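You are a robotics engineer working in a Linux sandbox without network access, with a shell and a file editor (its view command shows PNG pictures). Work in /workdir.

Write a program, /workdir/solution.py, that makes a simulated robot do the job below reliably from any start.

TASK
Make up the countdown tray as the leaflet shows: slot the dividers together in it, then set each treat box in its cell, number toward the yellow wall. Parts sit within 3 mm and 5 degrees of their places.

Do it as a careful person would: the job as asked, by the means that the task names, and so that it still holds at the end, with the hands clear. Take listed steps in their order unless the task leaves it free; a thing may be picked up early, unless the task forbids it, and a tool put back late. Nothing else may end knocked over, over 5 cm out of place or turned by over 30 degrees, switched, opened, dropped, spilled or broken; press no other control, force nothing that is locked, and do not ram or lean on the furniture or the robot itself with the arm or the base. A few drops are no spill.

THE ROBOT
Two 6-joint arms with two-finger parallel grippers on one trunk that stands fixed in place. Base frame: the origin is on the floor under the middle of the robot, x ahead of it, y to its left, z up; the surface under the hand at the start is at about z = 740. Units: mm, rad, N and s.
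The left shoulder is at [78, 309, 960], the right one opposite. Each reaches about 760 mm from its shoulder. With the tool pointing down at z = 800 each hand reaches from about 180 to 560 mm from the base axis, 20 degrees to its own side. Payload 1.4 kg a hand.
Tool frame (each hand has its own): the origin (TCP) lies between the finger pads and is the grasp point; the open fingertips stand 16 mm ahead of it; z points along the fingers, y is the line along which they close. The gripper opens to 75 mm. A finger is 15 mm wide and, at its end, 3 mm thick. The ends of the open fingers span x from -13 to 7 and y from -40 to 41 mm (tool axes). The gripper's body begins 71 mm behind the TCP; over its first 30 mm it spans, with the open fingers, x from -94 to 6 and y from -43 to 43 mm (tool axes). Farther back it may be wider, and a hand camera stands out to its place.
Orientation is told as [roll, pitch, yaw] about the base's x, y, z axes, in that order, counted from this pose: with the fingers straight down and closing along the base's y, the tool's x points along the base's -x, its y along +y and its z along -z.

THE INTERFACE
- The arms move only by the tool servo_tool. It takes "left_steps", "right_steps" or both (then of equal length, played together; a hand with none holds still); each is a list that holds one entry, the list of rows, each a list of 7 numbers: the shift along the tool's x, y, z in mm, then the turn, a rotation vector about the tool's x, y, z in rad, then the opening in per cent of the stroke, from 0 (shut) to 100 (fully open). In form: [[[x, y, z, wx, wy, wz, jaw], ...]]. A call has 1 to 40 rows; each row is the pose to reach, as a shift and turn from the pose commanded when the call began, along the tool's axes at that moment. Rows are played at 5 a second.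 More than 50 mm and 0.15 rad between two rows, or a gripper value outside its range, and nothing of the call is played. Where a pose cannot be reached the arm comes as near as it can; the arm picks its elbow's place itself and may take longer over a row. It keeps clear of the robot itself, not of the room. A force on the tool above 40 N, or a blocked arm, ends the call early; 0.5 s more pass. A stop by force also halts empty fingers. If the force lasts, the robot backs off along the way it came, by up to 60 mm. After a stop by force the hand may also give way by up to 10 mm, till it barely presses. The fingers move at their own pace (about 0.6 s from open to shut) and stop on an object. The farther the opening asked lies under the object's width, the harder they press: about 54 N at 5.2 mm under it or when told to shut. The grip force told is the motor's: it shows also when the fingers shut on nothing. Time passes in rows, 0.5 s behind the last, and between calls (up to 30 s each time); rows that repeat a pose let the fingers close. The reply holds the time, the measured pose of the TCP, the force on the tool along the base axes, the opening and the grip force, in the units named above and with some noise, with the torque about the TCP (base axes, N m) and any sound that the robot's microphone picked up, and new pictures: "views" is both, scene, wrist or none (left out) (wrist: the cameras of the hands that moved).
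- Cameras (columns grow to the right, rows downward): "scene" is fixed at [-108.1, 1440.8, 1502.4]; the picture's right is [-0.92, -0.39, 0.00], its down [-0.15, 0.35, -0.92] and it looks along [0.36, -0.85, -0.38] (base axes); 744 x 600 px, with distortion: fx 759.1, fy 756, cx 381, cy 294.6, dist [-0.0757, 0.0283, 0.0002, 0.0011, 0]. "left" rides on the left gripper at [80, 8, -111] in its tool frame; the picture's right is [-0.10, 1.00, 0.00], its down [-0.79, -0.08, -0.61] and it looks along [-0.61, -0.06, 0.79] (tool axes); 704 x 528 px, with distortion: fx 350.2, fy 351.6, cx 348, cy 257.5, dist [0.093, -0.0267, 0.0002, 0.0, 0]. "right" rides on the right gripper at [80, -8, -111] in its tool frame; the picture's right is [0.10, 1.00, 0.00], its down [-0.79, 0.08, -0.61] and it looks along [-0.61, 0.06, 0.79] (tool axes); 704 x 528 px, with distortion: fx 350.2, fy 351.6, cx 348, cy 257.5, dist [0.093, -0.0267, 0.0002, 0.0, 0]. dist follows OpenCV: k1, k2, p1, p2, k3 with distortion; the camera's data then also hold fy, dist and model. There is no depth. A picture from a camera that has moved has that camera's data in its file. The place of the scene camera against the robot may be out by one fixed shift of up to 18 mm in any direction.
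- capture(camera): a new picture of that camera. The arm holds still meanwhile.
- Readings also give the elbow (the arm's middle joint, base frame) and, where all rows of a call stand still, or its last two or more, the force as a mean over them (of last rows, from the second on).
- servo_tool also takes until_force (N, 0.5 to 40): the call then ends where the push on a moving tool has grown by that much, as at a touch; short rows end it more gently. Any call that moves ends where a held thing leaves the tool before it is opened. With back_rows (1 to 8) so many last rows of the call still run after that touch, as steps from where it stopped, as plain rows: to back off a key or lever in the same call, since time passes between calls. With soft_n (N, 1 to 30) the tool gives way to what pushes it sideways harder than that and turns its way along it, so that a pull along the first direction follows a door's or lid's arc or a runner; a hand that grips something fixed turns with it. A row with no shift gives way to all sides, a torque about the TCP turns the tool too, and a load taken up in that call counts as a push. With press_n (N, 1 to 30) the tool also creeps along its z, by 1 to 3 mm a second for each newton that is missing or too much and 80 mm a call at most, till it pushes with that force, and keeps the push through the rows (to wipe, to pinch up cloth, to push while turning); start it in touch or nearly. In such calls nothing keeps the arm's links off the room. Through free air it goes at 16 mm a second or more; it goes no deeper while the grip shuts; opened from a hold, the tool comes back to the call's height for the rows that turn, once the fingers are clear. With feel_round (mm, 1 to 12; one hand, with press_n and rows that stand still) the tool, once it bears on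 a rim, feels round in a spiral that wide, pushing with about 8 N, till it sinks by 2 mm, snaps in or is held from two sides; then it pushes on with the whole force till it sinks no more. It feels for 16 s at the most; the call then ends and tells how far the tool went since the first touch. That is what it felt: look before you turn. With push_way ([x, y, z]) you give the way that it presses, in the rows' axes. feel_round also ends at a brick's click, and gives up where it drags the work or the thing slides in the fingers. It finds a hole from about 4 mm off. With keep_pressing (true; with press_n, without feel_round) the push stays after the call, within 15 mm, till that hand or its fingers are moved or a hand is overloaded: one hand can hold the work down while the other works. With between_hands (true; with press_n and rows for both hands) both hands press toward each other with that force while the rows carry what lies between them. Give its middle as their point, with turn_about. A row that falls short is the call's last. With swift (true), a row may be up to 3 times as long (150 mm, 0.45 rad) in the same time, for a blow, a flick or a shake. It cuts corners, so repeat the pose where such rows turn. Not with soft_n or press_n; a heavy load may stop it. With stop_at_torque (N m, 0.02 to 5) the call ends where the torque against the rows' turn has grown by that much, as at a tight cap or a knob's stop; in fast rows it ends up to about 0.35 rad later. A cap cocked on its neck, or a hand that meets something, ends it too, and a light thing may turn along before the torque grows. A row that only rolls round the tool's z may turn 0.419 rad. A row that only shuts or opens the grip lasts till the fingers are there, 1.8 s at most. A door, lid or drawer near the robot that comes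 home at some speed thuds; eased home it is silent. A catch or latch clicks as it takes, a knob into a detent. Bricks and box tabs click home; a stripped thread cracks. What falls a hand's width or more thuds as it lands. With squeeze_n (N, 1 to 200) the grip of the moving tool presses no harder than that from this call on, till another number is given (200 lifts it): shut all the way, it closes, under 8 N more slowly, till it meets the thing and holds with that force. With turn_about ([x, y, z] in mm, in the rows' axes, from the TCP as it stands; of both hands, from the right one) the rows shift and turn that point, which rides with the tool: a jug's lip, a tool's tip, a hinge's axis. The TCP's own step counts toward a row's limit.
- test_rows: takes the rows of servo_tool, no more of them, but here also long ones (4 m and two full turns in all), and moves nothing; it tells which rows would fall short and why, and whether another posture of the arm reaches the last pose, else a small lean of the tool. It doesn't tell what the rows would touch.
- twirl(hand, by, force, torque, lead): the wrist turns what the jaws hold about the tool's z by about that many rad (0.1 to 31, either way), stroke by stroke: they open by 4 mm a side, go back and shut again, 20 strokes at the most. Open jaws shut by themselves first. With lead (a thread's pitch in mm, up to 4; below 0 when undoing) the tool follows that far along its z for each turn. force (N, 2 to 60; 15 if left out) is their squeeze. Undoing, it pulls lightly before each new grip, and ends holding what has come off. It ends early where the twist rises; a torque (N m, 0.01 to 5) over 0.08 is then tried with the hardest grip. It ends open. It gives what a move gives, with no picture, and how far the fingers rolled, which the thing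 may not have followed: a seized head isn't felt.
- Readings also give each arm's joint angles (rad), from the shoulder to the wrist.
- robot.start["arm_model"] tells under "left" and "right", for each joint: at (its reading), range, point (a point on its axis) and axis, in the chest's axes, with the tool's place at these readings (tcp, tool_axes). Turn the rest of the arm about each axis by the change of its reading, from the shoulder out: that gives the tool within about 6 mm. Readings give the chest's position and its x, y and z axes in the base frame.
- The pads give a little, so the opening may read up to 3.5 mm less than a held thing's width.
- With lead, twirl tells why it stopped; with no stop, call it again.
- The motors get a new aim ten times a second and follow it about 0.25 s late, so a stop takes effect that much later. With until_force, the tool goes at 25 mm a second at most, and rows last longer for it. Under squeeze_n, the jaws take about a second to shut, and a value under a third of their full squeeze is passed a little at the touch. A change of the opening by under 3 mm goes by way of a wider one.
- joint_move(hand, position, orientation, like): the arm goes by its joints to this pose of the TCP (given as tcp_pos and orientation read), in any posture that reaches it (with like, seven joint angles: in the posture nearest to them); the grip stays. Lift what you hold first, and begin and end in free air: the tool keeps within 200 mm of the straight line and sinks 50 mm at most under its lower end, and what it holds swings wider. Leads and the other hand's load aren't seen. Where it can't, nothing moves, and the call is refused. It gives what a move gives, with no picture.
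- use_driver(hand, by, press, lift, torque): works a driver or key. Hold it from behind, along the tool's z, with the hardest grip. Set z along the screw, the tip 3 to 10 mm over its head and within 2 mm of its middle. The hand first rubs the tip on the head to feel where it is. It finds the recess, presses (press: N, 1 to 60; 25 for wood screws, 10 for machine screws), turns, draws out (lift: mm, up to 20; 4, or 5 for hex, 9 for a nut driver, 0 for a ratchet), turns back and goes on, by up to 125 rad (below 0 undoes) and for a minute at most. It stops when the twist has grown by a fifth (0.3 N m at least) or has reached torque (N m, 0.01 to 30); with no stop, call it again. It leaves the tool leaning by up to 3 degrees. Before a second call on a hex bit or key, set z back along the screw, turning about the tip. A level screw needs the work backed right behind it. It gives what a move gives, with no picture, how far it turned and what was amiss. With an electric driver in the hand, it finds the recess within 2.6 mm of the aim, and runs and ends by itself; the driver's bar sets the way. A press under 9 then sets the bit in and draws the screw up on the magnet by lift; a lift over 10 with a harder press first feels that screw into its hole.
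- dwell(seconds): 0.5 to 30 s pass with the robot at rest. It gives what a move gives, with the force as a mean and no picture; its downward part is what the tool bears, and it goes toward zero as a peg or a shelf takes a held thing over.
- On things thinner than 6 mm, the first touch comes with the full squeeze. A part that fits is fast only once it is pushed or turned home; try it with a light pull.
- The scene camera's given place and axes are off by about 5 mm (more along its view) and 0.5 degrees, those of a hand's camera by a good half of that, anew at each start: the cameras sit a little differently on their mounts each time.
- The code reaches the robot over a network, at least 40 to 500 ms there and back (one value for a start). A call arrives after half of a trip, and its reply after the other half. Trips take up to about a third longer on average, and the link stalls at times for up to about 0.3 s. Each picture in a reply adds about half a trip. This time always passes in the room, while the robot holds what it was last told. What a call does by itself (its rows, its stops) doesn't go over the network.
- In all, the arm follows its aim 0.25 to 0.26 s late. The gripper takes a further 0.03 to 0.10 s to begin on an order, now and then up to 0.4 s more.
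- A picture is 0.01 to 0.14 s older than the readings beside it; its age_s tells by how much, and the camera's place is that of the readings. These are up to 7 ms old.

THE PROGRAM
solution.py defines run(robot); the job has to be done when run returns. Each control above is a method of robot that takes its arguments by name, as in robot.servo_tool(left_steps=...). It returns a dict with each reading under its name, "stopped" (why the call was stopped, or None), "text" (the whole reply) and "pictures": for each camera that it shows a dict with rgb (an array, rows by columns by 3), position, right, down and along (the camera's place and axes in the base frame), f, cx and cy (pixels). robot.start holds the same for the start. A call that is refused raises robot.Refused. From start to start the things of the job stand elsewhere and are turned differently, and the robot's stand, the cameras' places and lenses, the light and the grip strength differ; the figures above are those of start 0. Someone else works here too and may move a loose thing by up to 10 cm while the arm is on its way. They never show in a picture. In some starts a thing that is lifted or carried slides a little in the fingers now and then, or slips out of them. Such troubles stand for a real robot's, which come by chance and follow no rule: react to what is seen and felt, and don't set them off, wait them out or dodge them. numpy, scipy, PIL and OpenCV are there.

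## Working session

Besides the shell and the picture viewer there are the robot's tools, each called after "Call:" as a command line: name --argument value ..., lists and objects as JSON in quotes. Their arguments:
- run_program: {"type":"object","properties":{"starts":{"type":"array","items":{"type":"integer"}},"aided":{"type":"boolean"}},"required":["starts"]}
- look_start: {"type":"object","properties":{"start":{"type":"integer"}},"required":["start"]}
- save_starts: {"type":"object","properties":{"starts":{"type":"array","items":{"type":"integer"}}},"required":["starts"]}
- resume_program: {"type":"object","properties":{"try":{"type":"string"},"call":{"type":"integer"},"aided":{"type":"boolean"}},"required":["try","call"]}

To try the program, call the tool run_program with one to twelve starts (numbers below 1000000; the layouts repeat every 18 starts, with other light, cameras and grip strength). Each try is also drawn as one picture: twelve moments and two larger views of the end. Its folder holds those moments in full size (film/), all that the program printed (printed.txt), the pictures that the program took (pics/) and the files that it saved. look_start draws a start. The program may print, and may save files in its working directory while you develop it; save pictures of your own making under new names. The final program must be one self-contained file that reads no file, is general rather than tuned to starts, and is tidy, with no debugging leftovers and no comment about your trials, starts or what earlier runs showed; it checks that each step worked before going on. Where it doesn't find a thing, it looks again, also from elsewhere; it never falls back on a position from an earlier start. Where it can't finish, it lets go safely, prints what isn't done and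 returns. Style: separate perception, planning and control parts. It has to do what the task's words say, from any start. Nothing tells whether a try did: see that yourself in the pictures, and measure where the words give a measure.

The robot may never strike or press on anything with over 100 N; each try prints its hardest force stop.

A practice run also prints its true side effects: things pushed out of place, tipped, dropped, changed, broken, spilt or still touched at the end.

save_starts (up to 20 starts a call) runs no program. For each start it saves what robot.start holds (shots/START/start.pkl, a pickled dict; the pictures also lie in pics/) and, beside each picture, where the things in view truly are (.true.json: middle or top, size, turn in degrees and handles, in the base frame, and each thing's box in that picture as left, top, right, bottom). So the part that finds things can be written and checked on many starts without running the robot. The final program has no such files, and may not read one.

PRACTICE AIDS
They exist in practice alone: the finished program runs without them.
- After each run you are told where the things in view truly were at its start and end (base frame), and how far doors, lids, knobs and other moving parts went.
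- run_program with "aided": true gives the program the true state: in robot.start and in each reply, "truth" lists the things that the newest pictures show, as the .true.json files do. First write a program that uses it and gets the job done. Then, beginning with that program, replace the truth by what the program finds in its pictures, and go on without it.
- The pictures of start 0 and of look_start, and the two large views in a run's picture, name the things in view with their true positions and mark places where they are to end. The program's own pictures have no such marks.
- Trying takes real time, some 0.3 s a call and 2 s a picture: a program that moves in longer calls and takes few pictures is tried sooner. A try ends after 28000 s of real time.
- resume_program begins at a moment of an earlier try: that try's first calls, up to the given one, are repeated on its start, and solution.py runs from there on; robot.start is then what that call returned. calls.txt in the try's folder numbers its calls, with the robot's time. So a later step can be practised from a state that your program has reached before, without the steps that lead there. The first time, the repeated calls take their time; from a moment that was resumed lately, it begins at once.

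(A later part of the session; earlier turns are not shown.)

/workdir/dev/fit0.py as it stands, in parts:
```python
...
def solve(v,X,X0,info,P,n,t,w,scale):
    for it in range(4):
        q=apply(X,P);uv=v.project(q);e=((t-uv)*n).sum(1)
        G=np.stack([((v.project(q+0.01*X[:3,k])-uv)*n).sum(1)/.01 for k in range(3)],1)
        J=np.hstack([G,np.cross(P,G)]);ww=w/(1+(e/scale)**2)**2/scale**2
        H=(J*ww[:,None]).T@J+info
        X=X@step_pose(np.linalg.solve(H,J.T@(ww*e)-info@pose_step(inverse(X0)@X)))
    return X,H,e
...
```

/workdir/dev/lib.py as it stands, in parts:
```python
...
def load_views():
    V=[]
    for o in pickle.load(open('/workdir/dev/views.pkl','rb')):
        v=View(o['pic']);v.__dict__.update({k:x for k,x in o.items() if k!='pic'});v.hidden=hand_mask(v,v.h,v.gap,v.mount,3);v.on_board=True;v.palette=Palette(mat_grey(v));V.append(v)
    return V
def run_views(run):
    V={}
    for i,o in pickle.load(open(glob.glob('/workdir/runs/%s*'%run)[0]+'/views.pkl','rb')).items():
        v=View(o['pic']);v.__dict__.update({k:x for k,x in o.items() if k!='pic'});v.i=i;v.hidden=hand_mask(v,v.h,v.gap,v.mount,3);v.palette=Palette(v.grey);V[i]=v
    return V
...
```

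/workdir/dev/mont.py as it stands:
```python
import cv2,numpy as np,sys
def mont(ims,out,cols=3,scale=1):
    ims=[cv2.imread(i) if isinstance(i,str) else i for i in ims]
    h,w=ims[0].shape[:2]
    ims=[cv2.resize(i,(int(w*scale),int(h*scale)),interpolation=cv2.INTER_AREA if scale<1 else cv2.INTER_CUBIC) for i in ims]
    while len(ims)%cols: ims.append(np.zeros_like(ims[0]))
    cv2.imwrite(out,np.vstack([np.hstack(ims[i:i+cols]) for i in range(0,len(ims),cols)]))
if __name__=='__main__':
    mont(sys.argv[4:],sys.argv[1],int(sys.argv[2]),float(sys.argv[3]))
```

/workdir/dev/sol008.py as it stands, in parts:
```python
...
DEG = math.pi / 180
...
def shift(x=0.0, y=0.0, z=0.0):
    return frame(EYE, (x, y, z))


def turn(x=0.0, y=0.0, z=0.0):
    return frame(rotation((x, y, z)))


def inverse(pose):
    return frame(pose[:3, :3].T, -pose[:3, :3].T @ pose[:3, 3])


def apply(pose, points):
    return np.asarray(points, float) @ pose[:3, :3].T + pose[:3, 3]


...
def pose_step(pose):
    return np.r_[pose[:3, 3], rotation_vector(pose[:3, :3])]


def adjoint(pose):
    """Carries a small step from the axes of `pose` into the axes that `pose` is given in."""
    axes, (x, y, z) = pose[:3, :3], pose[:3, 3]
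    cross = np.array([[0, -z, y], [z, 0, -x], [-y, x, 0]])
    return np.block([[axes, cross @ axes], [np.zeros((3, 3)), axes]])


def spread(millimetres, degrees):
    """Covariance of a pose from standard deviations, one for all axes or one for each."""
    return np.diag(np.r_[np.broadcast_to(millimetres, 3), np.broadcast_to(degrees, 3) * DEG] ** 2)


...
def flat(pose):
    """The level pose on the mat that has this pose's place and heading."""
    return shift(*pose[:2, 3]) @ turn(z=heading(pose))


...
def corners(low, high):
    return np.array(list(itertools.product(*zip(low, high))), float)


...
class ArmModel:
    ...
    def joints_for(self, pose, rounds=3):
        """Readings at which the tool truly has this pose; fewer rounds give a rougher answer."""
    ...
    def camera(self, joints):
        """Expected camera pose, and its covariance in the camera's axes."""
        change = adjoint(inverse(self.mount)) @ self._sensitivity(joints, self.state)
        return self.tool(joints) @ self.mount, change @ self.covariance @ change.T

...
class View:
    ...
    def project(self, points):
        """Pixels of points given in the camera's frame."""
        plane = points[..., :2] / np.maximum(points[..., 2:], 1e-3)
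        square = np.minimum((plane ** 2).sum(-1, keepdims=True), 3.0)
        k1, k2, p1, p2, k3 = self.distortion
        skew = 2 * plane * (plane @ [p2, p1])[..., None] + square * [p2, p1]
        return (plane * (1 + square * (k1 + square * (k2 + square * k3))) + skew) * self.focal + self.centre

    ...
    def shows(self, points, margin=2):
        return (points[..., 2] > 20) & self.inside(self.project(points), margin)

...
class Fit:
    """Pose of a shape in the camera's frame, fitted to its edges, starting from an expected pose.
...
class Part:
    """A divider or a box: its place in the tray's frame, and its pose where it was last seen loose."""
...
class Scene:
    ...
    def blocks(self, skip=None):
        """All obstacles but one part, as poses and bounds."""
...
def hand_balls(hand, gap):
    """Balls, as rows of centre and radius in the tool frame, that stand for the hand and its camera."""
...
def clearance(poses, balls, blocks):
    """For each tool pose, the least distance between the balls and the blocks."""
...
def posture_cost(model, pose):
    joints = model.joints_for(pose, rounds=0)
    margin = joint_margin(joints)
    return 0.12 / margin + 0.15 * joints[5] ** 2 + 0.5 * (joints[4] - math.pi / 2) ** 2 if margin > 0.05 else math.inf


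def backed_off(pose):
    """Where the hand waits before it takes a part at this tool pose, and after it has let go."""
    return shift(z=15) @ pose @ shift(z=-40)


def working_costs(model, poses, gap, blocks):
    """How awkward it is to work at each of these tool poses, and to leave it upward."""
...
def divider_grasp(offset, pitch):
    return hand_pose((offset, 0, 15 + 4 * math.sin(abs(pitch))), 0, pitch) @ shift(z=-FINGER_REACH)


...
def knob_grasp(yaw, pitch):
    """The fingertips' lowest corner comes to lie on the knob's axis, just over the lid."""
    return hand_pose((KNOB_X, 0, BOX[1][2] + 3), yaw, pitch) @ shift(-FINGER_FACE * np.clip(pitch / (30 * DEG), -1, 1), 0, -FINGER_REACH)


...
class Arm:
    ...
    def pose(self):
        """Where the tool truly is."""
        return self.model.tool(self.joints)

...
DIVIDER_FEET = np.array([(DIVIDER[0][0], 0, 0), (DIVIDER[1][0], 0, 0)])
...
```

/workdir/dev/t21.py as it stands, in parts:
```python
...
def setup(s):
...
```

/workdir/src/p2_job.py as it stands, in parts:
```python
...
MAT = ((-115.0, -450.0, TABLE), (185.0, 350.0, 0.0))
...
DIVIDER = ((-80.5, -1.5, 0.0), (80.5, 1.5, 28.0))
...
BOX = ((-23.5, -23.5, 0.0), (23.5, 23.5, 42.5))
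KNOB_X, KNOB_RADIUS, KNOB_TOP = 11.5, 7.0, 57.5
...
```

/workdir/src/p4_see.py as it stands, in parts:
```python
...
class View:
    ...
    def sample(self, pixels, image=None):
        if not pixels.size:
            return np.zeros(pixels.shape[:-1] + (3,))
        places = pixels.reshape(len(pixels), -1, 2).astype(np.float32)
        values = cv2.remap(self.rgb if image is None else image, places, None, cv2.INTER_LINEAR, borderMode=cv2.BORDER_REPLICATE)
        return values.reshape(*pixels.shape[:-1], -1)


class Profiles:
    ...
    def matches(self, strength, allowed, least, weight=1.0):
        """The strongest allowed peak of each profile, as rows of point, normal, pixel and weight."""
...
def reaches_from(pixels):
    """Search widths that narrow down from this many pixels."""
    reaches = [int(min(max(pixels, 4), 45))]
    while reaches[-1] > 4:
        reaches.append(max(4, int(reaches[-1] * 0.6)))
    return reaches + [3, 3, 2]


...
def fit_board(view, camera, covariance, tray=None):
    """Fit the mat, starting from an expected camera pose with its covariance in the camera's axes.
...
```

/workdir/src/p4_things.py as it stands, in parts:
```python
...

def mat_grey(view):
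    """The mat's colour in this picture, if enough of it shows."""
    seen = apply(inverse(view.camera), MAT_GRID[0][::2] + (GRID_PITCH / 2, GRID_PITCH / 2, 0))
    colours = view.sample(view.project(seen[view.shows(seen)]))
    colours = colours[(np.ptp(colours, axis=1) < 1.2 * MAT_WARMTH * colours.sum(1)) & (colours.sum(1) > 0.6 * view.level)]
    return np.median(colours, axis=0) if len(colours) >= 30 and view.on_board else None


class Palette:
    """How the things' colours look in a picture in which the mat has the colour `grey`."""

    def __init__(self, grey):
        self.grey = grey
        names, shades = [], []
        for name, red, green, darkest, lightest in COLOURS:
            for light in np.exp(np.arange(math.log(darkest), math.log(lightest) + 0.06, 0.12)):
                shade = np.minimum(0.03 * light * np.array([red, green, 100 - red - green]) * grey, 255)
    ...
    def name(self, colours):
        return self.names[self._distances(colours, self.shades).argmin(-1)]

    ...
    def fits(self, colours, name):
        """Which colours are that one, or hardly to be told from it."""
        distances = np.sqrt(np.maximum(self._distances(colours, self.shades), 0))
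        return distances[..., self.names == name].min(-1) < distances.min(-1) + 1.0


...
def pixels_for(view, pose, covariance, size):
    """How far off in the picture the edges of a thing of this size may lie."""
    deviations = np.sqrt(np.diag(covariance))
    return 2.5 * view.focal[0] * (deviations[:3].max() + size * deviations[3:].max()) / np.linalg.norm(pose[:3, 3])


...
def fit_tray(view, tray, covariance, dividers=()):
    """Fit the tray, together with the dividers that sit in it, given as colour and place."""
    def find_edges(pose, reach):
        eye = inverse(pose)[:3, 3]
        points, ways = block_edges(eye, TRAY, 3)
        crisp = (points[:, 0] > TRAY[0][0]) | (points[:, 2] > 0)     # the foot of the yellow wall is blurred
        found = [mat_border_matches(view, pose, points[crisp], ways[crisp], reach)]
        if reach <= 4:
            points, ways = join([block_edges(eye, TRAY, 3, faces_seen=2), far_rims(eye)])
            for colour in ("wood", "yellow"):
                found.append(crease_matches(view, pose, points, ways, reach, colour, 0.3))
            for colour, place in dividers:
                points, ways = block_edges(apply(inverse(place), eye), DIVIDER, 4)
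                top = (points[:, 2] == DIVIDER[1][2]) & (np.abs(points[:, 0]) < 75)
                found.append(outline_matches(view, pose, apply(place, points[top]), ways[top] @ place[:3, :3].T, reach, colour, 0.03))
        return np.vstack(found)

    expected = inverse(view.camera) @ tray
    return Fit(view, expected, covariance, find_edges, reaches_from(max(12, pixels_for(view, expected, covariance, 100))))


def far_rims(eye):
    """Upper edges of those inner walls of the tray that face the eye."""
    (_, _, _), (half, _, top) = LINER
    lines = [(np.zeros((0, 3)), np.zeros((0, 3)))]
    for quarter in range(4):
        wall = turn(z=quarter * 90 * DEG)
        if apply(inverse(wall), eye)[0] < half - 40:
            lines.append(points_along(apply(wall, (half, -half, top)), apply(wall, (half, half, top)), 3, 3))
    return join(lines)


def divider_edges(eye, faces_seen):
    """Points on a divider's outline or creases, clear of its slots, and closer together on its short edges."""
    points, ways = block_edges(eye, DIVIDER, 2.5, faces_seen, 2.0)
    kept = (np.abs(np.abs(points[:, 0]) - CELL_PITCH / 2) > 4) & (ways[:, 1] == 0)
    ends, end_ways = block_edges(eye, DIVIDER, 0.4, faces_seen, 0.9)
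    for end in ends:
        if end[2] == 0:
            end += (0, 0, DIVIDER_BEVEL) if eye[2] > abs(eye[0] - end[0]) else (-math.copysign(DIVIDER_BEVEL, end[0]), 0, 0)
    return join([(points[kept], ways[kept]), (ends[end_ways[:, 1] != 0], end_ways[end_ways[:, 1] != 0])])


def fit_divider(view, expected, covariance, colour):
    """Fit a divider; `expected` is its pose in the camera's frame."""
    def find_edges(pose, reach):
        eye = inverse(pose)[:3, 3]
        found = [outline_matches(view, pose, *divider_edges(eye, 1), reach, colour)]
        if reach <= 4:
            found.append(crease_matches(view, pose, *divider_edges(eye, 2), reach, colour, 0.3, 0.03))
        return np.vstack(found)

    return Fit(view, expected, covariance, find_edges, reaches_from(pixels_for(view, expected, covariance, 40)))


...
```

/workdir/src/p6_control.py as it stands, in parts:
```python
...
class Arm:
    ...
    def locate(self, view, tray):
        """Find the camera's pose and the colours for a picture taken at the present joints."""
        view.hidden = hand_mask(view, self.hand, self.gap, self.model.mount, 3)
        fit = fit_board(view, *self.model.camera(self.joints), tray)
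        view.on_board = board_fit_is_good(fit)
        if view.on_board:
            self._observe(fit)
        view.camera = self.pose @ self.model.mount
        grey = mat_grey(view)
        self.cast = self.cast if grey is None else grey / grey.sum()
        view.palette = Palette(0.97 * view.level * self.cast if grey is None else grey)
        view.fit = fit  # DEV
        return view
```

```bash
cd /workdir; grep -h "box shown" runs/008_*/printed.txt | awk '$5<0.85' | cut -c1-150; cat > dev/t24.py <<'E'
exec(open('/workdir/dev/lib.py').read())
for s in (38,39,41,43,48,51):
    V=run_views('008_start%d'%s);part=None
    for i,v in V.items():
        if not v.fits or 'divider' not in v.fits[0]['caller']: continue
        o=v.fits[0];c=o['caller']
        if c=='take_divider' and v.gap>10:
            f=fit_divider(v,o['expected'],o['cov'],o['colour']);part=flat(v.camera@f.pose);n=0
        elif c=='take_divider':
            f=fit_divider(v,inverse(v.camera)@part,o['cov'],o['colour']);held=f.pose;g=apply(inverse(v.mount@held),(0,0,5))
        elif n<2:
            n+=1;A=adjoint(shift(*g));cov=A@spread((1,.05,2.5),(.08,3,.08))@A.T
            f=fit_divider(v,held,cov,o['colour']);D=inverse(held)@f.pose;B=np.linalg.inv(A);sd=np.sqrt(np.diag(B@f.covariance@B.T))*[1,1,1,57,57,57]
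            st=pose_step(D)
            print(s,i,o['colour'][0],f.inliers,len(f.errors),'grip',apply(D,g)-g,'turn',st[3:]*57,'feet z',apply(D,DIVIDER_FEET)[:,2],'sd',sd[[0,2,4]])
E
python dev/t24.py
```

```text
   box shown 0.96 sup 0.00 col 0.00 knob -0.16 lead 0.23 [ -0.     0.    -0.11   0.21   0.8  -89.53]
   box shown 1.00 sup 0.00 col 0.00 knob 0.14 lead 0.14 [-0.    0.   -0.11  0.2   0.09 89.54]
   box shown 1.00 sup 0.20 col 0.47 knob 0.19 lead 0.09 [ 2.57  4.75 -3.58  1.43  0.99 92.6 ]
   box shown 1.00 sup 0.01 col 0.17 knob -0.32 lead 0.06 [-1.22  0.   -0.03  0.16 -0.22 89.11]
   box shown 1.00 sup 0.84 col 1.00 knob 0.85 lead 1.16 [ 1.28  1.38  0.24 -0.05 -0.19  1.  ]
38 26 b 36 36 grip [ 0.28  0.01 -0.09] turn [0.02 1.56 0.  ] feet z [ 0.81 -3.6 ] sd [0.73 0.7  1.89]
38 36 b 38 38 grip [ 0.6   0.02 -0.77] turn [0.03 3.03 0.  ] feet z [ 1.01 -7.56] sd [0.73 0.54 1.36]
39 26 b 71 72 grip [-0.04  0.02  0.53] turn [ 0.05 -0.37 -0.02] feet z [0.07 1.12] sd [0.41 0.86 0.78]
39 37 b 69 72 grip [-0.04  0.02  0.54] turn [ 0.05 -0.41 -0.02] feet z [0.03 1.18] sd [0.41 0.86 0.78]
39 55 b 57 57 grip [-0.09  0.01  0.01] turn [ 0.02  0.2  -0.02] feet z [ 0.25 -0.31] sd [0.49 1.46 1.23]
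39 74 p 69 73 grip [ 0.27 -0.    0.31] turn [-0.02 -0.49 -0.02] feet z [-0.4   0.99] sd [0.61 1.29 1.1 ]
39 84 p 69 74 grip [ 0.31 -0.01  0.74] turn [-0.03 -0.85 -0.01] feet z [-0.48  1.92] sd [0.61 1.28 1.1 ]
39 116 p 54 55 grip [-0.    0.01  0.27] turn [ 0.02  0.16 -0.02] feet z [0.5  0.03] sd [1.   1.6  1.69]
39 125 p 51 51 grip [-0.    0.01  0.31] turn [ 0.02  0.17 -0.02] feet z [0.55 0.06] sd [1.   1.61 1.7 ]
41 26 b 67 67 grip [ 0.13 -0.01  0.01] turn [-0.05 -0.46  0.01] feet z [-0.58  0.71] sd [0.28 1.27 1.15]
41 45 b 59 59 grip [-0.   -0.01  0.12] turn [-0.03 -0.51  0.01] feet z [-0.58  0.85] sd [1.   1.42 1.58]
41 52 b 59 59 grip [-0.   -0.01  0.14] turn [-0.03 -0.48  0.01] feet z [-0.52  0.83] sd [1.   1.41 1.58]
41 73 p 63 66 grip [ 0.  -0.   0.7] turn [-0.01 -0.7  -0.01] feet z [-0.26  1.72] sd [1.   1.32 1.46]
41 92 p 62 62 grip [-0.    0.01 -0.18] turn [ 0.01  0.89 -0.01] feet z [ 1.05 -1.45] sd [1.   1.4  1.51]
43 26 b 82 83 grip [ 0.01 -0.01  0.21] turn [-0.04 -0.22  0.  ] feet z [-0.06  0.55] sd [0.36 0.83 0.71]
43 45 b 67 67 grip [-0.   -0.01  0.07] turn [-0.03 -0.13  0.01] feet z [-0.11  0.25] sd [1.   1.21 1.36]
43 62 p 65 65 grip [-0.   -0.    0.26] turn [-0.02  0.46  0.01] feet z [ 0.89 -0.41] sd [1.   1.12 1.2 ]
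43 79 p 67 68 grip [-0.   -0.    0.52] turn [-0.02 -1.09 -0.01] feet z [-1.    2.07] sd [1.   1.15 1.28]
43 89 p 67 67 grip [-0.   -0.    0.47] turn [-0.02 -1.02 -0.01] feet z [-0.96  1.92] sd [1.   1.14 1.27]
48 26 b 63 63 grip [-0.   -0.01 -0.3 ] turn [-0.03  0.54  0.02] feet z [ 0.43 -1.09] sd [1.   1.36 1.46]
48 45 b 51 51 grip [-0.   -0.01 -0.06] turn [-0.04 -1.2   0.  ] feet z [-1.74  1.65] sd [1.   1.45 1.7 ]
48 64 p 60 61 grip [ 0.   -0.    0.73] turn [-0.01 -0.77 -0.01] feet z [-0.33  1.84] sd [1.   1.42 1.56]
48 83 p 64 65 grip [-0.    0.01  0.62] turn [ 0.01  0.2  -0.01] feet z [0.91 0.34] sd [1.   1.4  1.57]
51 26 b 54 54 grip [ 0.   -0.   -0.58] turn [-0.01  0.75  0.01] feet z [ 0.47 -1.64] sd [1.   1.44 1.61]
51 43 b 57 57 grip [-0.   0.  -0.3] turn [-0.01 -0.12 -0.  ] feet z [-0.48 -0.12] sd [1.   1.44 1.57]
51 55 b 57 57 grip [-0.    0.   -0.34] turn [-0.01 -0.13 -0.  ] feet z [-0.51 -0.15] sd [1.   1.44 1.57]
51 71 p 60 64 grip [-0.   -0.01  0.86] turn [-0.04 -0.94  0.01] feet z [-0.44  2.22] sd [1.   1.3  1.41]
51 88 p 66 66 grip [-0.    0.01 -0.05] turn [ 0.02  0.51 -0.02] feet z [ 0.68 -0.77] sd [1.   1.42 1.59]
```

```bash
cd /workdir; python - <<'E'
p='src/p4_things.py';s=open(p).read()
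a=s.index('def mat_grey(view):');b=s.index('class Palette')
s=s[:a]+'''def mat_grey(board):
    """The mat's colour beside the grid lines that a fit of the board has found, if there are enough of them."""
    found = board.matches[np.abs(board.errors) < 0.8]
    lines = found[((found[:, :3] > np.add(MAT[0], 1)) & (found[:, :3] < np.add(MAT[1], (-1, -1, 1)))).all(1)]
    return 1.03 * np.median(board.view.sample(lines[:, 5:7] + 3 * lines[:, 3:5]), axis=0) if len(lines) >= 30 else None


'''+s[b:]
s=s.replace("def fit_divider(view, expected, covariance, colour):","def fit_divider(view, expected, covariance, colour, start=None):")
s=s.replace("reaches_from(pixels_for(view, expected, covariance, 40)))","reaches_from(pixels_for(view, expected, covariance, 40)), start)")
s+='''

# ---- Parts in the fingers, and in the tray ---------------------------------------------------------

PADS = shift(z=6)                                    # where the fingers bear on a part, in the tool frame


def fit_held(view, mount, held, part):
    """Fit a part that had the pose `held` in the tool frame; it may have slid or pivoted in the fingers since."""
    fitter, slack, pivots = ((fit_box, spread((1.5, 0.6, 2), (2, 4, 3)), (0, -8, 8, -16, 16, -24, 24)) if part.shape is BOX else
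                             (fit_divider, spread((1.5, 0.05, 2.5), (0.08, 3, 0.08)), (0, -3, 3, -7, 7, -12, 12)))
    to_part = adjoint(inverse(held) @ PADS)
    fits = []
    for pivot, slide in itertools.product(pivots, (0, 4)):
        start = inverse(mount) @ PADS @ turn(y=pivot * DEG) @ shift(z=slide) @ inverse(PADS) @ held
        fit = fitter(view, inverse(mount) @ held, to_part @ slack @ to_part.T, part.colour, start)
        fit.held = mount @ fit.pose
        change = pose_step(inverse(PADS) @ fit.held @ inverse(held) @ PADS)
        fits.append((fit.inliers - 2 * math.sqrt(change @ np.linalg.solve(slack, change)), fit))
    return max(fits, key=lambda scored: scored[0])[1]
'''
open(p,'w').write(s)
p='src/p4_see.py';s=open(p).read()
open(p,'w').write(s)
p='src/p6_control.py';s=open(p).read()
s=s.replace("grey = mat_grey(view)\n","grey = mat_grey(fit) if view.on_board else None\n")
open(p,'w').write(s)
p='dev/lib.py';s=open(p).read()
s=s.replace("v.palette=Palette(mat_grey(v))","g=mat_grey(fit_board(v,v.camera,spread(.5,.1),np.eye(4)));v.palette=Palette(g if g is not None else np.full(3,v.level/3.1))")
s=s.replace("v.palette=Palette(v.grey);V[i]=v","g=mat_grey(fit_board(v,v.camera,spread(.5,.1),v.tray)) if regrey else None;v.palette=Palette(v.grey if g is None else g);V[i]=v").replace("def run_views(run):","def run_views(run,regrey=False):")
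open(p,'w').write(s)
E
cat > dev/t25.py <<'E'
exec(open('/workdir/dev/lib.py').read())
import time
rng=np.random.default_rng(0)
for s in map(int,sys.argv[1:]):
    V=run_views('008_start%d'%s,True);prev=None
    for i,v in V.items():
        c=v.fits[0]['caller'] if v.fits else None
        if c=='take_divider':
            o=v.fits[0]
            if v.gap>10: part=flat(v.camera@fit_divider(v,o['expected'],o['cov'],o['colour']).pose)
            else: held=v.mount@fit_divider(v,inverse(v.camera)@part,o['cov'],o['colour']).pose
        if c in('recheck_box','recheck_divider') and prev!=c:
            o=v.fits[0];P=Part(o['colour'],BOX if 'box' in c else DIVIDER,None)
            if 'box' in c: held=v.mount@o['expected']
            t0=time.time();f=fit_held(v,v.mount,held,P);ch=lambda a,b:pose_step(inverse(PADS)@a@inverse(b)@PADS)*[1,1,1,57,57,57]
            out='%d %d %-18s %3d/%3d %s %.1fs'%(s,i,P.name,f.inliers,len(f.errors),ch(f.held,held).round(1),time.time()-t0)
            for a in (-1,1):
                h2=PADS@shift(z=-3)@turn(y=a*(14 if 'box' in c else 6)*DEG)@inverse(PADS)@f.held;g=fit_held(v,v.mount,h2,P)
                pts=corners(P.shape[0],(*P.shape[1][:2],0));e=apply(inverse(f.held)@g.held,pts)-pts;out+=' | %d %s'%(g.inliers,np.abs(e).max(0).round(1))
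            print(out)
        prev=c if c or prev!='recheck_divider' else prev
E
python dev/t25.py 38 39 41 > /tmp/a & python dev/t25.py 48 51 > /tmp/b; wait; cat /tmp/a /tmp/b
```

```text
38 26 black divider       36/ 36 [-0.2  0.   0.6 -0.   1.7  0. ] 0.3s | 28 [ 1.   0.  11.6] | 37 [1.7 0.  6.4]
39 26 black divider       71/ 72 [-0.1  0.  -0.4 -0.  -0.3  0. ] 0.4s | 66 [0.8 0.1 4.8] | 71 [0.2 0.  0.5]
39 55 black divider       57/ 57 [ 0.1  0.  -0.1 -0.   0.2  0. ] 0.4s | 53 [ 1.   0.  10.6] | 54 [1.1 0.1 2.7]
39 74 purple divider      69/ 73 [-0.4 -0.   0.   0.  -0.5  0. ] 0.5s | 59 [0.1 0.  6.5] | 70 [0.9 0.1 1. ]
39 116 purple divider      54/ 55 [-0.1  0.  -0.3 -0.   0.1  0. ] 0.4s | 54 [0.7 0.  7.7] | 54 [1.4 0.1 1.8]
39 144 green treat box     87/ 98 [ 0.2  0.1 -2.7  1.2 -1.1 -0.1] 0.4s | 86 [0.2 0.1 0.4] | 86 [0.2 0.  0.3]
39 156 white treat box    115/125 [-0.3 -0.1  0.4 -0.2  0.3  0.8] 0.4s | 115 [0.  0.  0.1] | 115 [0. 0. 0.]
39 168 orange treat box   113/125 [-0.2  0.3 -0.4  0.4 -0.4 -0.6] 0.4s | 113 [0.  0.  0.1] | 113 [0. 0. 0.]
39 179 red treat box       84/ 96 [ 1.1 -0.3 -0.1 -0.2 -0.5  0.3] 0.4s | 81 [0.  0.  0.2] | 81 [0.1 0.2 0.4]
39 191 yellow treat box   111/120 [ 0.5  0.2 -0.6 -0.2 -0.2 -0.7] 0.4s | 113 [0.  0.  0.2] | 113 [0.1 0.  0.1]
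39 203 purple treat box   122/123 [-0.2 -0.1  0.5  0.1  0.1  0. ] 0.4s | 122 [0.  0.  0.1] | 122 [0.  0.  0.1]
39 214 black treat box     64/ 77 [-0.2 -0.1  0.2  0.4 -1.1  0.1] 0.4s | 44 [1.1 0.6 1.4] | 64 [1.8 0.1 0.6]
39 226 pink treat box     106/120 [ 1.8 -0.2 -0.  -2.8 -9.3  0.5] 0.4s | 105 [0.  0.  0.2] | 105 [0.  0.1 0.1]
41 26 black divider       67/ 67 [-0.1 -0.   0.1  0.  -0.4 -0. ] 0.4s | 65 [1.4 0.1 8.1] | 68 [0.4 0.1 0.7]
41 45 black divider       58/ 58 [ 0.  -0.  -0.1  0.  -0.5 -0. ] 0.4s | 58 [1.6 0.1 7.8] | 60 [0.9 0.1 1.3]
41 73 purple divider      64/ 66 [-0.  -0.  -0.7  0.  -0.7  0. ] 0.4s | 60 [1.2 0.1 7.2] | 64 [0.9 0.1 1.1]
41 92 purple divider      62/ 62 [-0.   0.   0.2 -0.   0.9  0. ] 0.4s | 60 [1. 0. 6.] | 64 [1.1 0.1 2. ]
41 118 green treat box    116/127 [ 0.  -0.2  0.5  0.  -0.1  0.8] 0.4s | 117 [0.  0.  0.1] | 118 [0. 0. 0.]
41 129 white treat box     91/ 98 [ 0.4  0.4 -1.4 -0.4 -0.6 -1.3] 0.4s | 87 [0.2 0.1 0.5] | 87 [0.2 0.1 0.4]
41 140 orange treat box    80/ 98 [-0.2 -0.  -2.2 -0.5 -1.3  2. ] 0.4s | 78 [0.2 0.3 0.6] | 79 [0.3 0.9 1. ]
41 158 red treat box      111/121 [-0.9 -0.1 -0.5 -0.6 -0.3  1. ] 0.4s | 111 [0.  0.  0.1] | 112 [0.  0.  0.1]
41 169 yellow treat box    82/ 97 [ 0.6  0.4 -0.9  0.7  0.2 -0.3] 0.4s | 82 [0.  0.  0.2] | 82 [0.1 0.  0.1]
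41 190 purple treat box    82/ 93 [ 0.4  0.2 -1.7 -0.  -0.6  1.4] 0.3s | 81 [0.  0.  0.2] | 81 [0.1 0.1 0.2]
41 211 black treat box     86/ 91 [ 0.3  0.2 -1.4 -0.1 -0.6 -0.5] 0.4s | 80 [0.1 0.1 0.4] | 81 [0.1 0.1 0.3]
41 222 pink treat box     112/125 [-0.1  0.   0.6 -0.  -1.1 -0.1] 0.4s | 111 [0.  0.  0.1] | 113 [0. 0. 0.]
41 243 teal treat box      92/ 94 [ 0.1  0.3 -1.3  0.4 -0.8  0.5] 0.3s | 88 [0.  0.3 0.3] | 86 [0.1 0.4 0.4]
48 26 black divider       63/ 63 [ 0.1 -0.   0.3  0.   0.5 -0. ] 0.4s | 61 [0.8 0.  5.9] | 63 [1.1 0.  1.8]
48 45 black divider       51/ 51 [-0.  -0.   0.1  0.  -1.2 -0. ] 0.4s | 50 [1.9 0.1 8.6] | 50 [0.9 0.1 1.2]
48 64 purple divider      59/ 60 [-0.1 -0.  -0.7  0.  -0.7  0. ] 0.4s | 54 [1.3 0.  7.9] | 58 [0.9 0.1 1.2]
48 83 purple divider      64/ 65 [-0.   0.  -0.6 -0.   0.2  0. ] 0.4s | 62 [1.2 0.  7.1] | 64 [1.1 0.1 1.5]
48 100 green treat box    109/120 [-0.5 -0.1 -0.2 -0.6 -1.  -2.1] 0.4s | 108 [0.  0.  0.1] | 109 [0. 0. 0.]
48 111 white treat box     87/103 [-0.6  0.4 -0.6  0.8 -0.   0.1] 0.4s | 91 [0.2 0.1 0.5] | 87 [0.1 0.1 0.2]
51 26 black divider       54/ 54 [ 0.  -0.   0.6  0.   0.8 -0. ] 0.4s | 53 [1.3 0.  6.2] | 54 [1.1 0.  2.5]
51 43 black divider       57/ 57 [ 0.   0.   0.3  0.  -0.1  0. ] 0.4s | 54 [1.4 0.  6.9] | 58 [0.9 0.1 1.8]
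51 71 purple divider      60/ 64 [-0.  -0.  -0.8  0.  -0.9 -0. ] 0.4s | 61 [1.2 0.1 7.4] | 60 [0.8 0.1 0.7]
51 88 purple divider      66/ 66 [-0.   0.   0.  -0.   0.4  0. ] 0.4s | 66 [1.4 0.  6.7] | 65 [1.  0.1 1.9]
51 106 green treat box    118/122 [ 0.1  0.   0.2  0.3 -0.3  0.1] 0.4s | 117 [0.  0.  0.1] | 118 [0. 0. 0.]
51 118 white treat box    108/121 [ 0.  -0.1  0.6 -1.2 -0.   0.2] 0.4s | 108 [0.  0.  0.1] | 107 [0.  0.  0.2]
51 130 orange treat box   114/119 [-0.6  0.3 -0.1 -0.   0.5 -0.4] 0.4s | 113 [0.  0.  0.1] | 114 [0.  0.1 0. ]
51 142 red treat box       79/ 95 [ 1.5 -0.3 -0.9  0.1 -1.  -0.5] 0.4s | 80 [0.2 0.3 0.5] | 80 [0.2 0.3 0.5]
51 156 yellow treat box   105/119 [ 0.  -0.1 -0.2  0.2  0.1  0.3] 0.4s | 108 [0.  0.2 0.3] | 105 [0.1 0.1 0.1]
51 168 purple treat box   112/120 [-0.9  0.1  0.8  0.9  0.  -0.9] 0.5s | 112 [0. 0. 0.] | 112 [0. 0. 0.]
51 179 black treat box     84/ 95 [-0.1 -0.2  0.1 -0.1 -0.  -0. ] 0.4s | 86 [0.  0.  0.1] | 84 [0.1 0.  0.1]
51 199 pink treat box      92/ 94 [ 0.8  0.3 -2.  -0.  -0.9 -0. ] 0.4s | 90 [0.  0.1 0.3] | 89 [0.1 0.1 0.4]
51 232 teal treat box      89/ 94 [ 0.2  0.1 -1.5 -0.3 -0.6 -0. ] 0.4s | 87 [0.  0.  0.2] | 87 [0.1 0.2 0.4]
```

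```bash
cd /workdir; grep -A12 "^purple treat box" runs/008_start43/printed.txt | cut -c1-160 | head -30; cat > dev/t26.py <<'E'
exec(open('/workdir/dev/t21.py').read().split("if __name__")[0])
def learnt(run,s,upto=10**9):
    sc,models,tr=setup(s)
    for i,o in pickle.load(open('/workdir/runs/%s/views.pkl'%run,'rb')).items():
        if i<=upto: models[o['h']].__dict__.update(o['model'])
    return sc,models
if __name__=='__main__':
  sc,models=learnt('008_start38',2,19);p=sc.dividers[0];md=models['left'];blocks=sc.blocks(p)
  print(md.state[6:11]/DEG)
  for o in (-42,-15,-10,0):
    for pt in (25,30,35,40,45,50):
        g=divider_grasp(o,pt*DEG);P=sc.tray@p.place@turn(z=math.pi)@g
        print(o,pt,md.joints_for(P),'%.2f'%posture_cost(md,P),clearance([P,p.pose@g],hand_balls('left',10),blocks),working_costs(md,[P,p.pose@g],10,blocks))
  sc,models=learnt('008_start43',7);p=[b for b in sc.boxes if b.colour=='purple'][0];md=models['right'];print(p.pose[:3,3],md.state[6:11]/DEG)
  for pt in (40,48,56,64,72):
    P=shift(*apply(p.pose,(KNOB_X,0,0)))@shift(-KNOB_X)@knob_grasp(0,pt*DEG)
    print(pt,md.joints_for(P),'%.2f'%posture_cost(md,P),clearance([P,backed_off(P)],hand_balls('right',32),sc.blocks(p)))
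E
python dev/t26.py
```

```text
purple treat box (array([ 185.67, -379.03,   -0.55]), -50, 10, '1.60')
black treat box (array([-119.55, -411.2 ,   -1.46]), -18, 11, '1.38')
pink treat box (array([ 61.17, 401.94,  -5.9 ]), -252, 0, '1.07')
teal treat box (array([  62.56, -233.26,    0.08]), -18, 0, '1.83')
black divider t 21.9
   look 20 True 445 tray 174 175 [-0.13  0.25] -0.08
   rack 125 133 [  0.01 125.2    0.  ]
   look 23 True 298 tray 157 168 [-0.08  0.35] -0.24
   held 67 69 [ 0.75  0.17  0.51  0.18 -0.07  0.04]
   look 26 True 448 tray 201 213 [0.24 0.42] -0.02
   recheck 78 79 [ 0.   -0.03 -0.01 -0.04 -0.01 -0.  ]
      settle 2.36 [-1.9  -0.62 -1.66] [-0.27  1.05 -0.99 -0.47 -0.63  0.25]
      settle 1.59 [1.08 0.12 1.87] [ 0.14  3.08 -2.12  0.96 -0.27  1.85]
--
purple treat box t 499.6
SETBACK it is out of reach
   look 202 True 1069 tray 159 166 [0.03 1.15] 0.11
   look 205 True 1376 tray 156 160 [0.2  1.03] -0.01
   look 207 True 1527 tray 277 289 [-0.03  1.17] 0.01
   look 209 True 1099 tray 219 226 [-0.05  1.22] 0.01
purple treat box t 509.9
SETBACK it is out of reach
   look 210 True 1099 tray 217 222 [-0.04  1.19] 0.02
   look 213 True 1212 tray 215 239 [0.08 1.08] 0.01
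   look 215 True 1600 tray 259 268 [-0.18  1.22] 0.02
   look 217 True 1041 tray 256 266 [-0.18  1.21] 0.03
real 662 cpu 26 calls 219 pics 54
[-0.04  0.15 -0.37 -1.01  1.75]
-42 25 [ 0.43  1.63 -0.14  1.46  1.18 -1.13] inf [13.52 13.52] [ inf 0.33]
-42 30 [ 0.41  1.29  0.57  1.06  1.1  -1.14] 1.60 [13.25 13.25] [ inf 0.35]
-42 35 [ 0.38  1.22  0.73  0.94  1.02 -1.15] 0.83 [12.99 12.99] [ inf 0.39]
-42 40 [ 0.35  1.18  0.85  0.84  0.93 -1.16] 0.73 [12.75 12.75] [1.17 0.43]
-42 45 [ 0.33  1.15  0.94  0.75  0.84 -1.16] 0.72 [-1.04 12.53] [ inf 0.47]
-42 50 [ 0.3   1.13  1.01  0.66  0.76 -1.15] 0.75 [-14.99  12.32] [ inf 0.52]
-15 25 [ 0.48  1.63 -0.14  1.44  1.19 -1.09] inf [13.52 13.52] [ inf 0.33]
-15 30 [ 0.45  1.64 -0.14  1.4   1.11 -1.09] inf [13.25 13.25] [ inf 0.33]
-15 35 [ 0.43  1.3   0.57  0.99  1.03 -1.1 ] 1.57 [12.99 12.99] [ inf 0.36]
-15 40 [ 0.4   1.23  0.74  0.85  0.94 -1.1 ] 0.83 [12.   12.75] [1.62 0.39]
-15 45 [ 0.38  1.19  0.86  0.74  0.86 -1.09] 0.74 [-0.9  12.53] [ inf 0.43]
-15 50 [ 0.35  1.16  0.96  0.63  0.77 -1.08] 0.74 [-12.83  12.32] [ inf 0.47]
-10 25 [ 0.48  1.63 -0.14  1.43  1.19 -1.08] inf [13.52 13.52] [ inf 0.34]
-10 30 [ 0.46  1.64 -0.14  1.39  1.11 -1.08] inf [13.25 13.25] [ inf 0.33]
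-10 35 [ 0.43  1.32  0.53  1.    1.03 -1.09] 2.47 [12.99 12.99] [ inf 0.35]
-10 40 [ 0.41  1.24  0.72  0.86  0.95 -1.09] 0.87 [11.9  12.75] [ inf 0.39]
-10 45 [ 0.38  1.2   0.84  0.74  0.86 -1.08] 0.75 [-1.61 12.53] [ inf 0.42]
-10 50 [ 0.36  1.17  0.94  0.63  0.78 -1.07] 0.74 [-14.97  12.32] [ inf 0.46]
0 25 [ 0.5   1.63 -0.14  1.42  1.2  -1.06] inf [13.52 13.52] [ inf 0.35]
0 30 [ 0.48  1.64 -0.14  1.38  1.12 -1.07] inf [13.25 13.25] [ inf 0.34]
0 35 [ 0.45  1.38  0.42  1.05  1.03 -1.07] inf [12.99 12.99] [ inf 0.35]
0 40 [ 0.43  1.27  0.66  0.87  0.95 -1.07] 1.01 [12.75 12.75] [ inf 0.38]
0 45 [ 0.4   1.22  0.81  0.75  0.87 -1.06] 0.78 [-1.04 12.53] [ inf 0.41]
0 50 [ 0.38  1.18  0.91  0.63  0.78 -1.05] 0.75 [-14.99  12.32] [ inf 0.45]
[ 191. -379.   -4.] [-0.03 -0.8   0.23 -1.67 -0.6 ]
40 [0.05 1.45 0.25 0.74 1.62 0.04] inf [39.08 82.05]
48 [0.05 1.23 0.78 0.3  1.63 0.04] 0.42 [40.81 83.27]
56 [ 0.05  1.12  1.11 -0.06  1.63  0.04] 0.20 [21.15 58.52]
64 [ 0.06  1.08  1.31 -0.37  1.64  0.03] 0.15 [-1.03 31.5 ]
72 [ 0.06  1.09  1.44 -0.65  1.64  0.03] 0.14 [-22.94   4.42]
```

```bash
cd /workdir; python - <<'E'
p='src/p4_things.py';s=open(p).read()
s=s.replace('''    expected = inverse(view.camera) @ tray
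    return Fit(view, expected, covariance, find_edges, reaches_from(max(12, pixels_for(view, expected, covariance, 100))))
''','''    expected = inverse(view.camera) @ tray
    return Fit(view, expected, covariance, find_edges, reaches_from(max(12, pixels_for(view, expected, covariance, 100))))


def tray_mismatch(view, tray):
    """The share of a tray's outside walls and upper face at this pose that shows the bare mat instead."""
    pose = inverse(view.camera) @ tray
    points = np.array([(x, y, z) for x in np.linspace(-76, 76, 9) for y in np.linspace(-76, 76, 9) for z in (6, 26)])
    seen = apply(pose, points)
    colours = view.sample(view.project(seen[view.shows(seen)]))
    return float((view.palette.name(colours) == "grey").mean()) if len(colours) >= 20 else 0.0


def follow_tray(view, tray, dividers):
    """Fit the tray where it was; if the mat shows through there, seek it all around as well."""
    fit = fit_tray(view, tray, spread((1, 1, 0.1), (0.05, 0.05, 0.5)), dividers)
    if tray_mismatch(view, tray) > 0.05:
        steps = np.arange(-90, 91, 30)
        rough = [fit_tray(view, shift(x, y) @ tray, spread((15, 15, 0.1), (0.05, 0.05, 10))) for x in steps for y in steps]
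        places = [flat(view.camera @ each.pose) for each in sorted(rough, key=lambda each: -each.inliers)[:8]]
        for place in places:
            other = fit_tray(view, place, spread((2, 2, 0.1), (0.05, 0.05, 1)), dividers)
            if other.inliers > 1.15 * fit.inliers + 10 and tray_mismatch(view, place) < tray_mismatch(view, tray):
                fit = other
    return fit
''')
open(p,'w').write(s)
E
cat > dev/t27.py <<'E'
exec(open('/workdir/dev/lib.py').read())
import time
rng=np.random.default_rng(0)
for s in map(int,sys.argv[1:]):
    V=run_views('008_start%d'%s,True);M=[]
    for i,v in V.items():
        c=v.fits[0]['caller'] if v.fits else v.caller
        m=tray_mismatch(v,v.tray);M.append(m)
        if m>0.04: print(s,i,c,v.fits and v.fits[0]['colour'],'mismatch %.2f'%m)
        if 'recheck' in c and rng.random()<0.5:
            a=rng.uniform(0,6.28);d=rng.uniform(25,100);T=shift(d*math.cos(a),d*math.sin(a))@v.tray@turn(z=rng.uniform(-20,20)*DEG);t0=time.time()
            f=follow_tray(v,T,[]);g=fit_tray(v,v.tray,spread((1, 1, 0.1), (0.05, 0.05, 0.5)))
            print('   ',s,i,c,'moved',round(d),'mis %.2f'%tray_mismatch(v,T),f.inliers,g.inliers,pose_step(inverse(v.tray)@v.camera@f.pose)[[0,1,5]]*[1,1,57],'%.1fs'%(time.time()-t0))
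E
python dev/t27.py 39 41 > /tmp/a & python dev/t27.py 43 51 > /tmp/b; wait; cat /tmp/a /tmp/b
```

```text
    39 37 recheck_divider moved 26 mis 0.10 145 145 [ 0.   -0.04 -0.01] 1.6s
    39 144 recheck_box moved 28 mis 0.05 77 86 [-0.05 61.23  0.05] 1.3s
    39 156 recheck_box moved 66 mis 0.18 73 73 [-0.05  0.01 -0.06] 1.6s
    39 168 recheck_box moved 34 mis 0.14 37 37 [ 0.02 -0.41  0.05] 1.2s
    39 203 recheck_box moved 99 mis 0.34 54 44 [ 6.41 -0.19  0.09] 1.5s
    39 229 recheck_box moved 79 mis 0.11 47 35 [ 65.28 -13.62  -1.03] 1.3s
    39 232 recheck_box moved 92 mis 0.17 19 36 [-36.08 -31.38  12.57] 1.4s
    39 235 recheck_box moved 49 mis 0.10 40 34 [ 12.44 -15.     1.21] 1.6s
    39 238 recheck_box moved 92 mis 0.06 19 35 [ 15.93 -20.8  -11.53] 1.3s
    39 245 recheck_box moved 84 mis 0.16 50 15 [ 68.98 -12.5   -1.15] 1.8s
    41 45 recheck_divider moved 36 mis 0.07 235 234 [ 0.    0.02 -0.  ] 1.5s
    41 73 recheck_divider moved 55 mis 0.07 233 233 [-0.03 -0.    0.  ] 1.6s
    41 92 recheck_divider moved 47 mis 0.04 2 220 [-41.34 -23.06   6.85] 0.0s
    41 118 recheck_box moved 52 mis 0.25 69 69 [-0.01  0.02 -0.02] 1.4s
41 129 recheck_box white mismatch 0.08
41 134 place_box white mismatch 0.07
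41 136 refit_box orange mismatch 0.06
    41 143 recheck_box moved 62 mis 0.14 87 87 [ 0.   -0.01 -0.01] 1.7s
41 154 refit_box red mismatch 0.07
41 158 recheck_box red mismatch 0.05
    41 190 recheck_box moved 62 mis 0.22 62 45 [-98.04   0.86  -0.8 ] 1.5s
    41 222 recheck_box moved 78 mis 0.34 29 67 [87.8   0.07  0.1 ] 1.9s
    41 243 recheck_box moved 95 mis 0.48 55 109 [-41.21   0.04   0.04] 1.7s
    43 45 recheck_divider moved 26 mis 0.09 239 239 [-0.    0.01 -0.  ] 1.7s
43 140 place_box white mismatch 0.04
43 156 recheck_box orange mismatch 0.06
43 161 place_box orange mismatch 0.08
43 177 recheck_box red mismatch 0.05
    43 177 recheck_box moved 28 mis 0.08 4 36 [ 17.08 -21.49   9.09] 1.8s
43 182 place_box red mismatch 0.06
    43 196 recheck_box moved 66 mis 0.31 112 91 [ 8.13 -0.    0.03] 1.7s
    51 26 recheck_divider moved 34 mis 0.18 248 248 [0.   0.01 0.  ] 1.5s
    51 71 recheck_divider moved 99 mis 0.08 246 246 [-0.04 -0.    0.01] 1.6s
    51 118 recheck_box moved 79 mis 0.37 96 96 [0.01 0.   0.  ] 1.3s
51 123 place_box white mismatch 0.06
    51 130 recheck_box moved 92 mis 0.00 0 61 [-91.37   7.94  17.27] 0.0s
51 135 place_box orange mismatch 0.04
    51 142 recheck_box moved 49 mis 0.01 0 139 [-44.22 -21.47   3.76] 0.0s
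    51 156 recheck_box moved 92 mis 0.00 0 68 [-71.51  57.52 -10.86] 0.0s
    51 179 recheck_box moved 84 mis 0.47 44 142 [13.61 -1.48 -1.41] 1.7s
    51 203 recheck_box moved 36 mis 0.26 180 179 [-0.  0.  0.] 1.7s
    51 211 recheck_box moved 55 mis 0.18 177 177 [-0. -0.  0.] 1.6s
    51 232 recheck_box moved 47 mis 0.21 112 112 [ 0. -0.  0.] 1.6s
```

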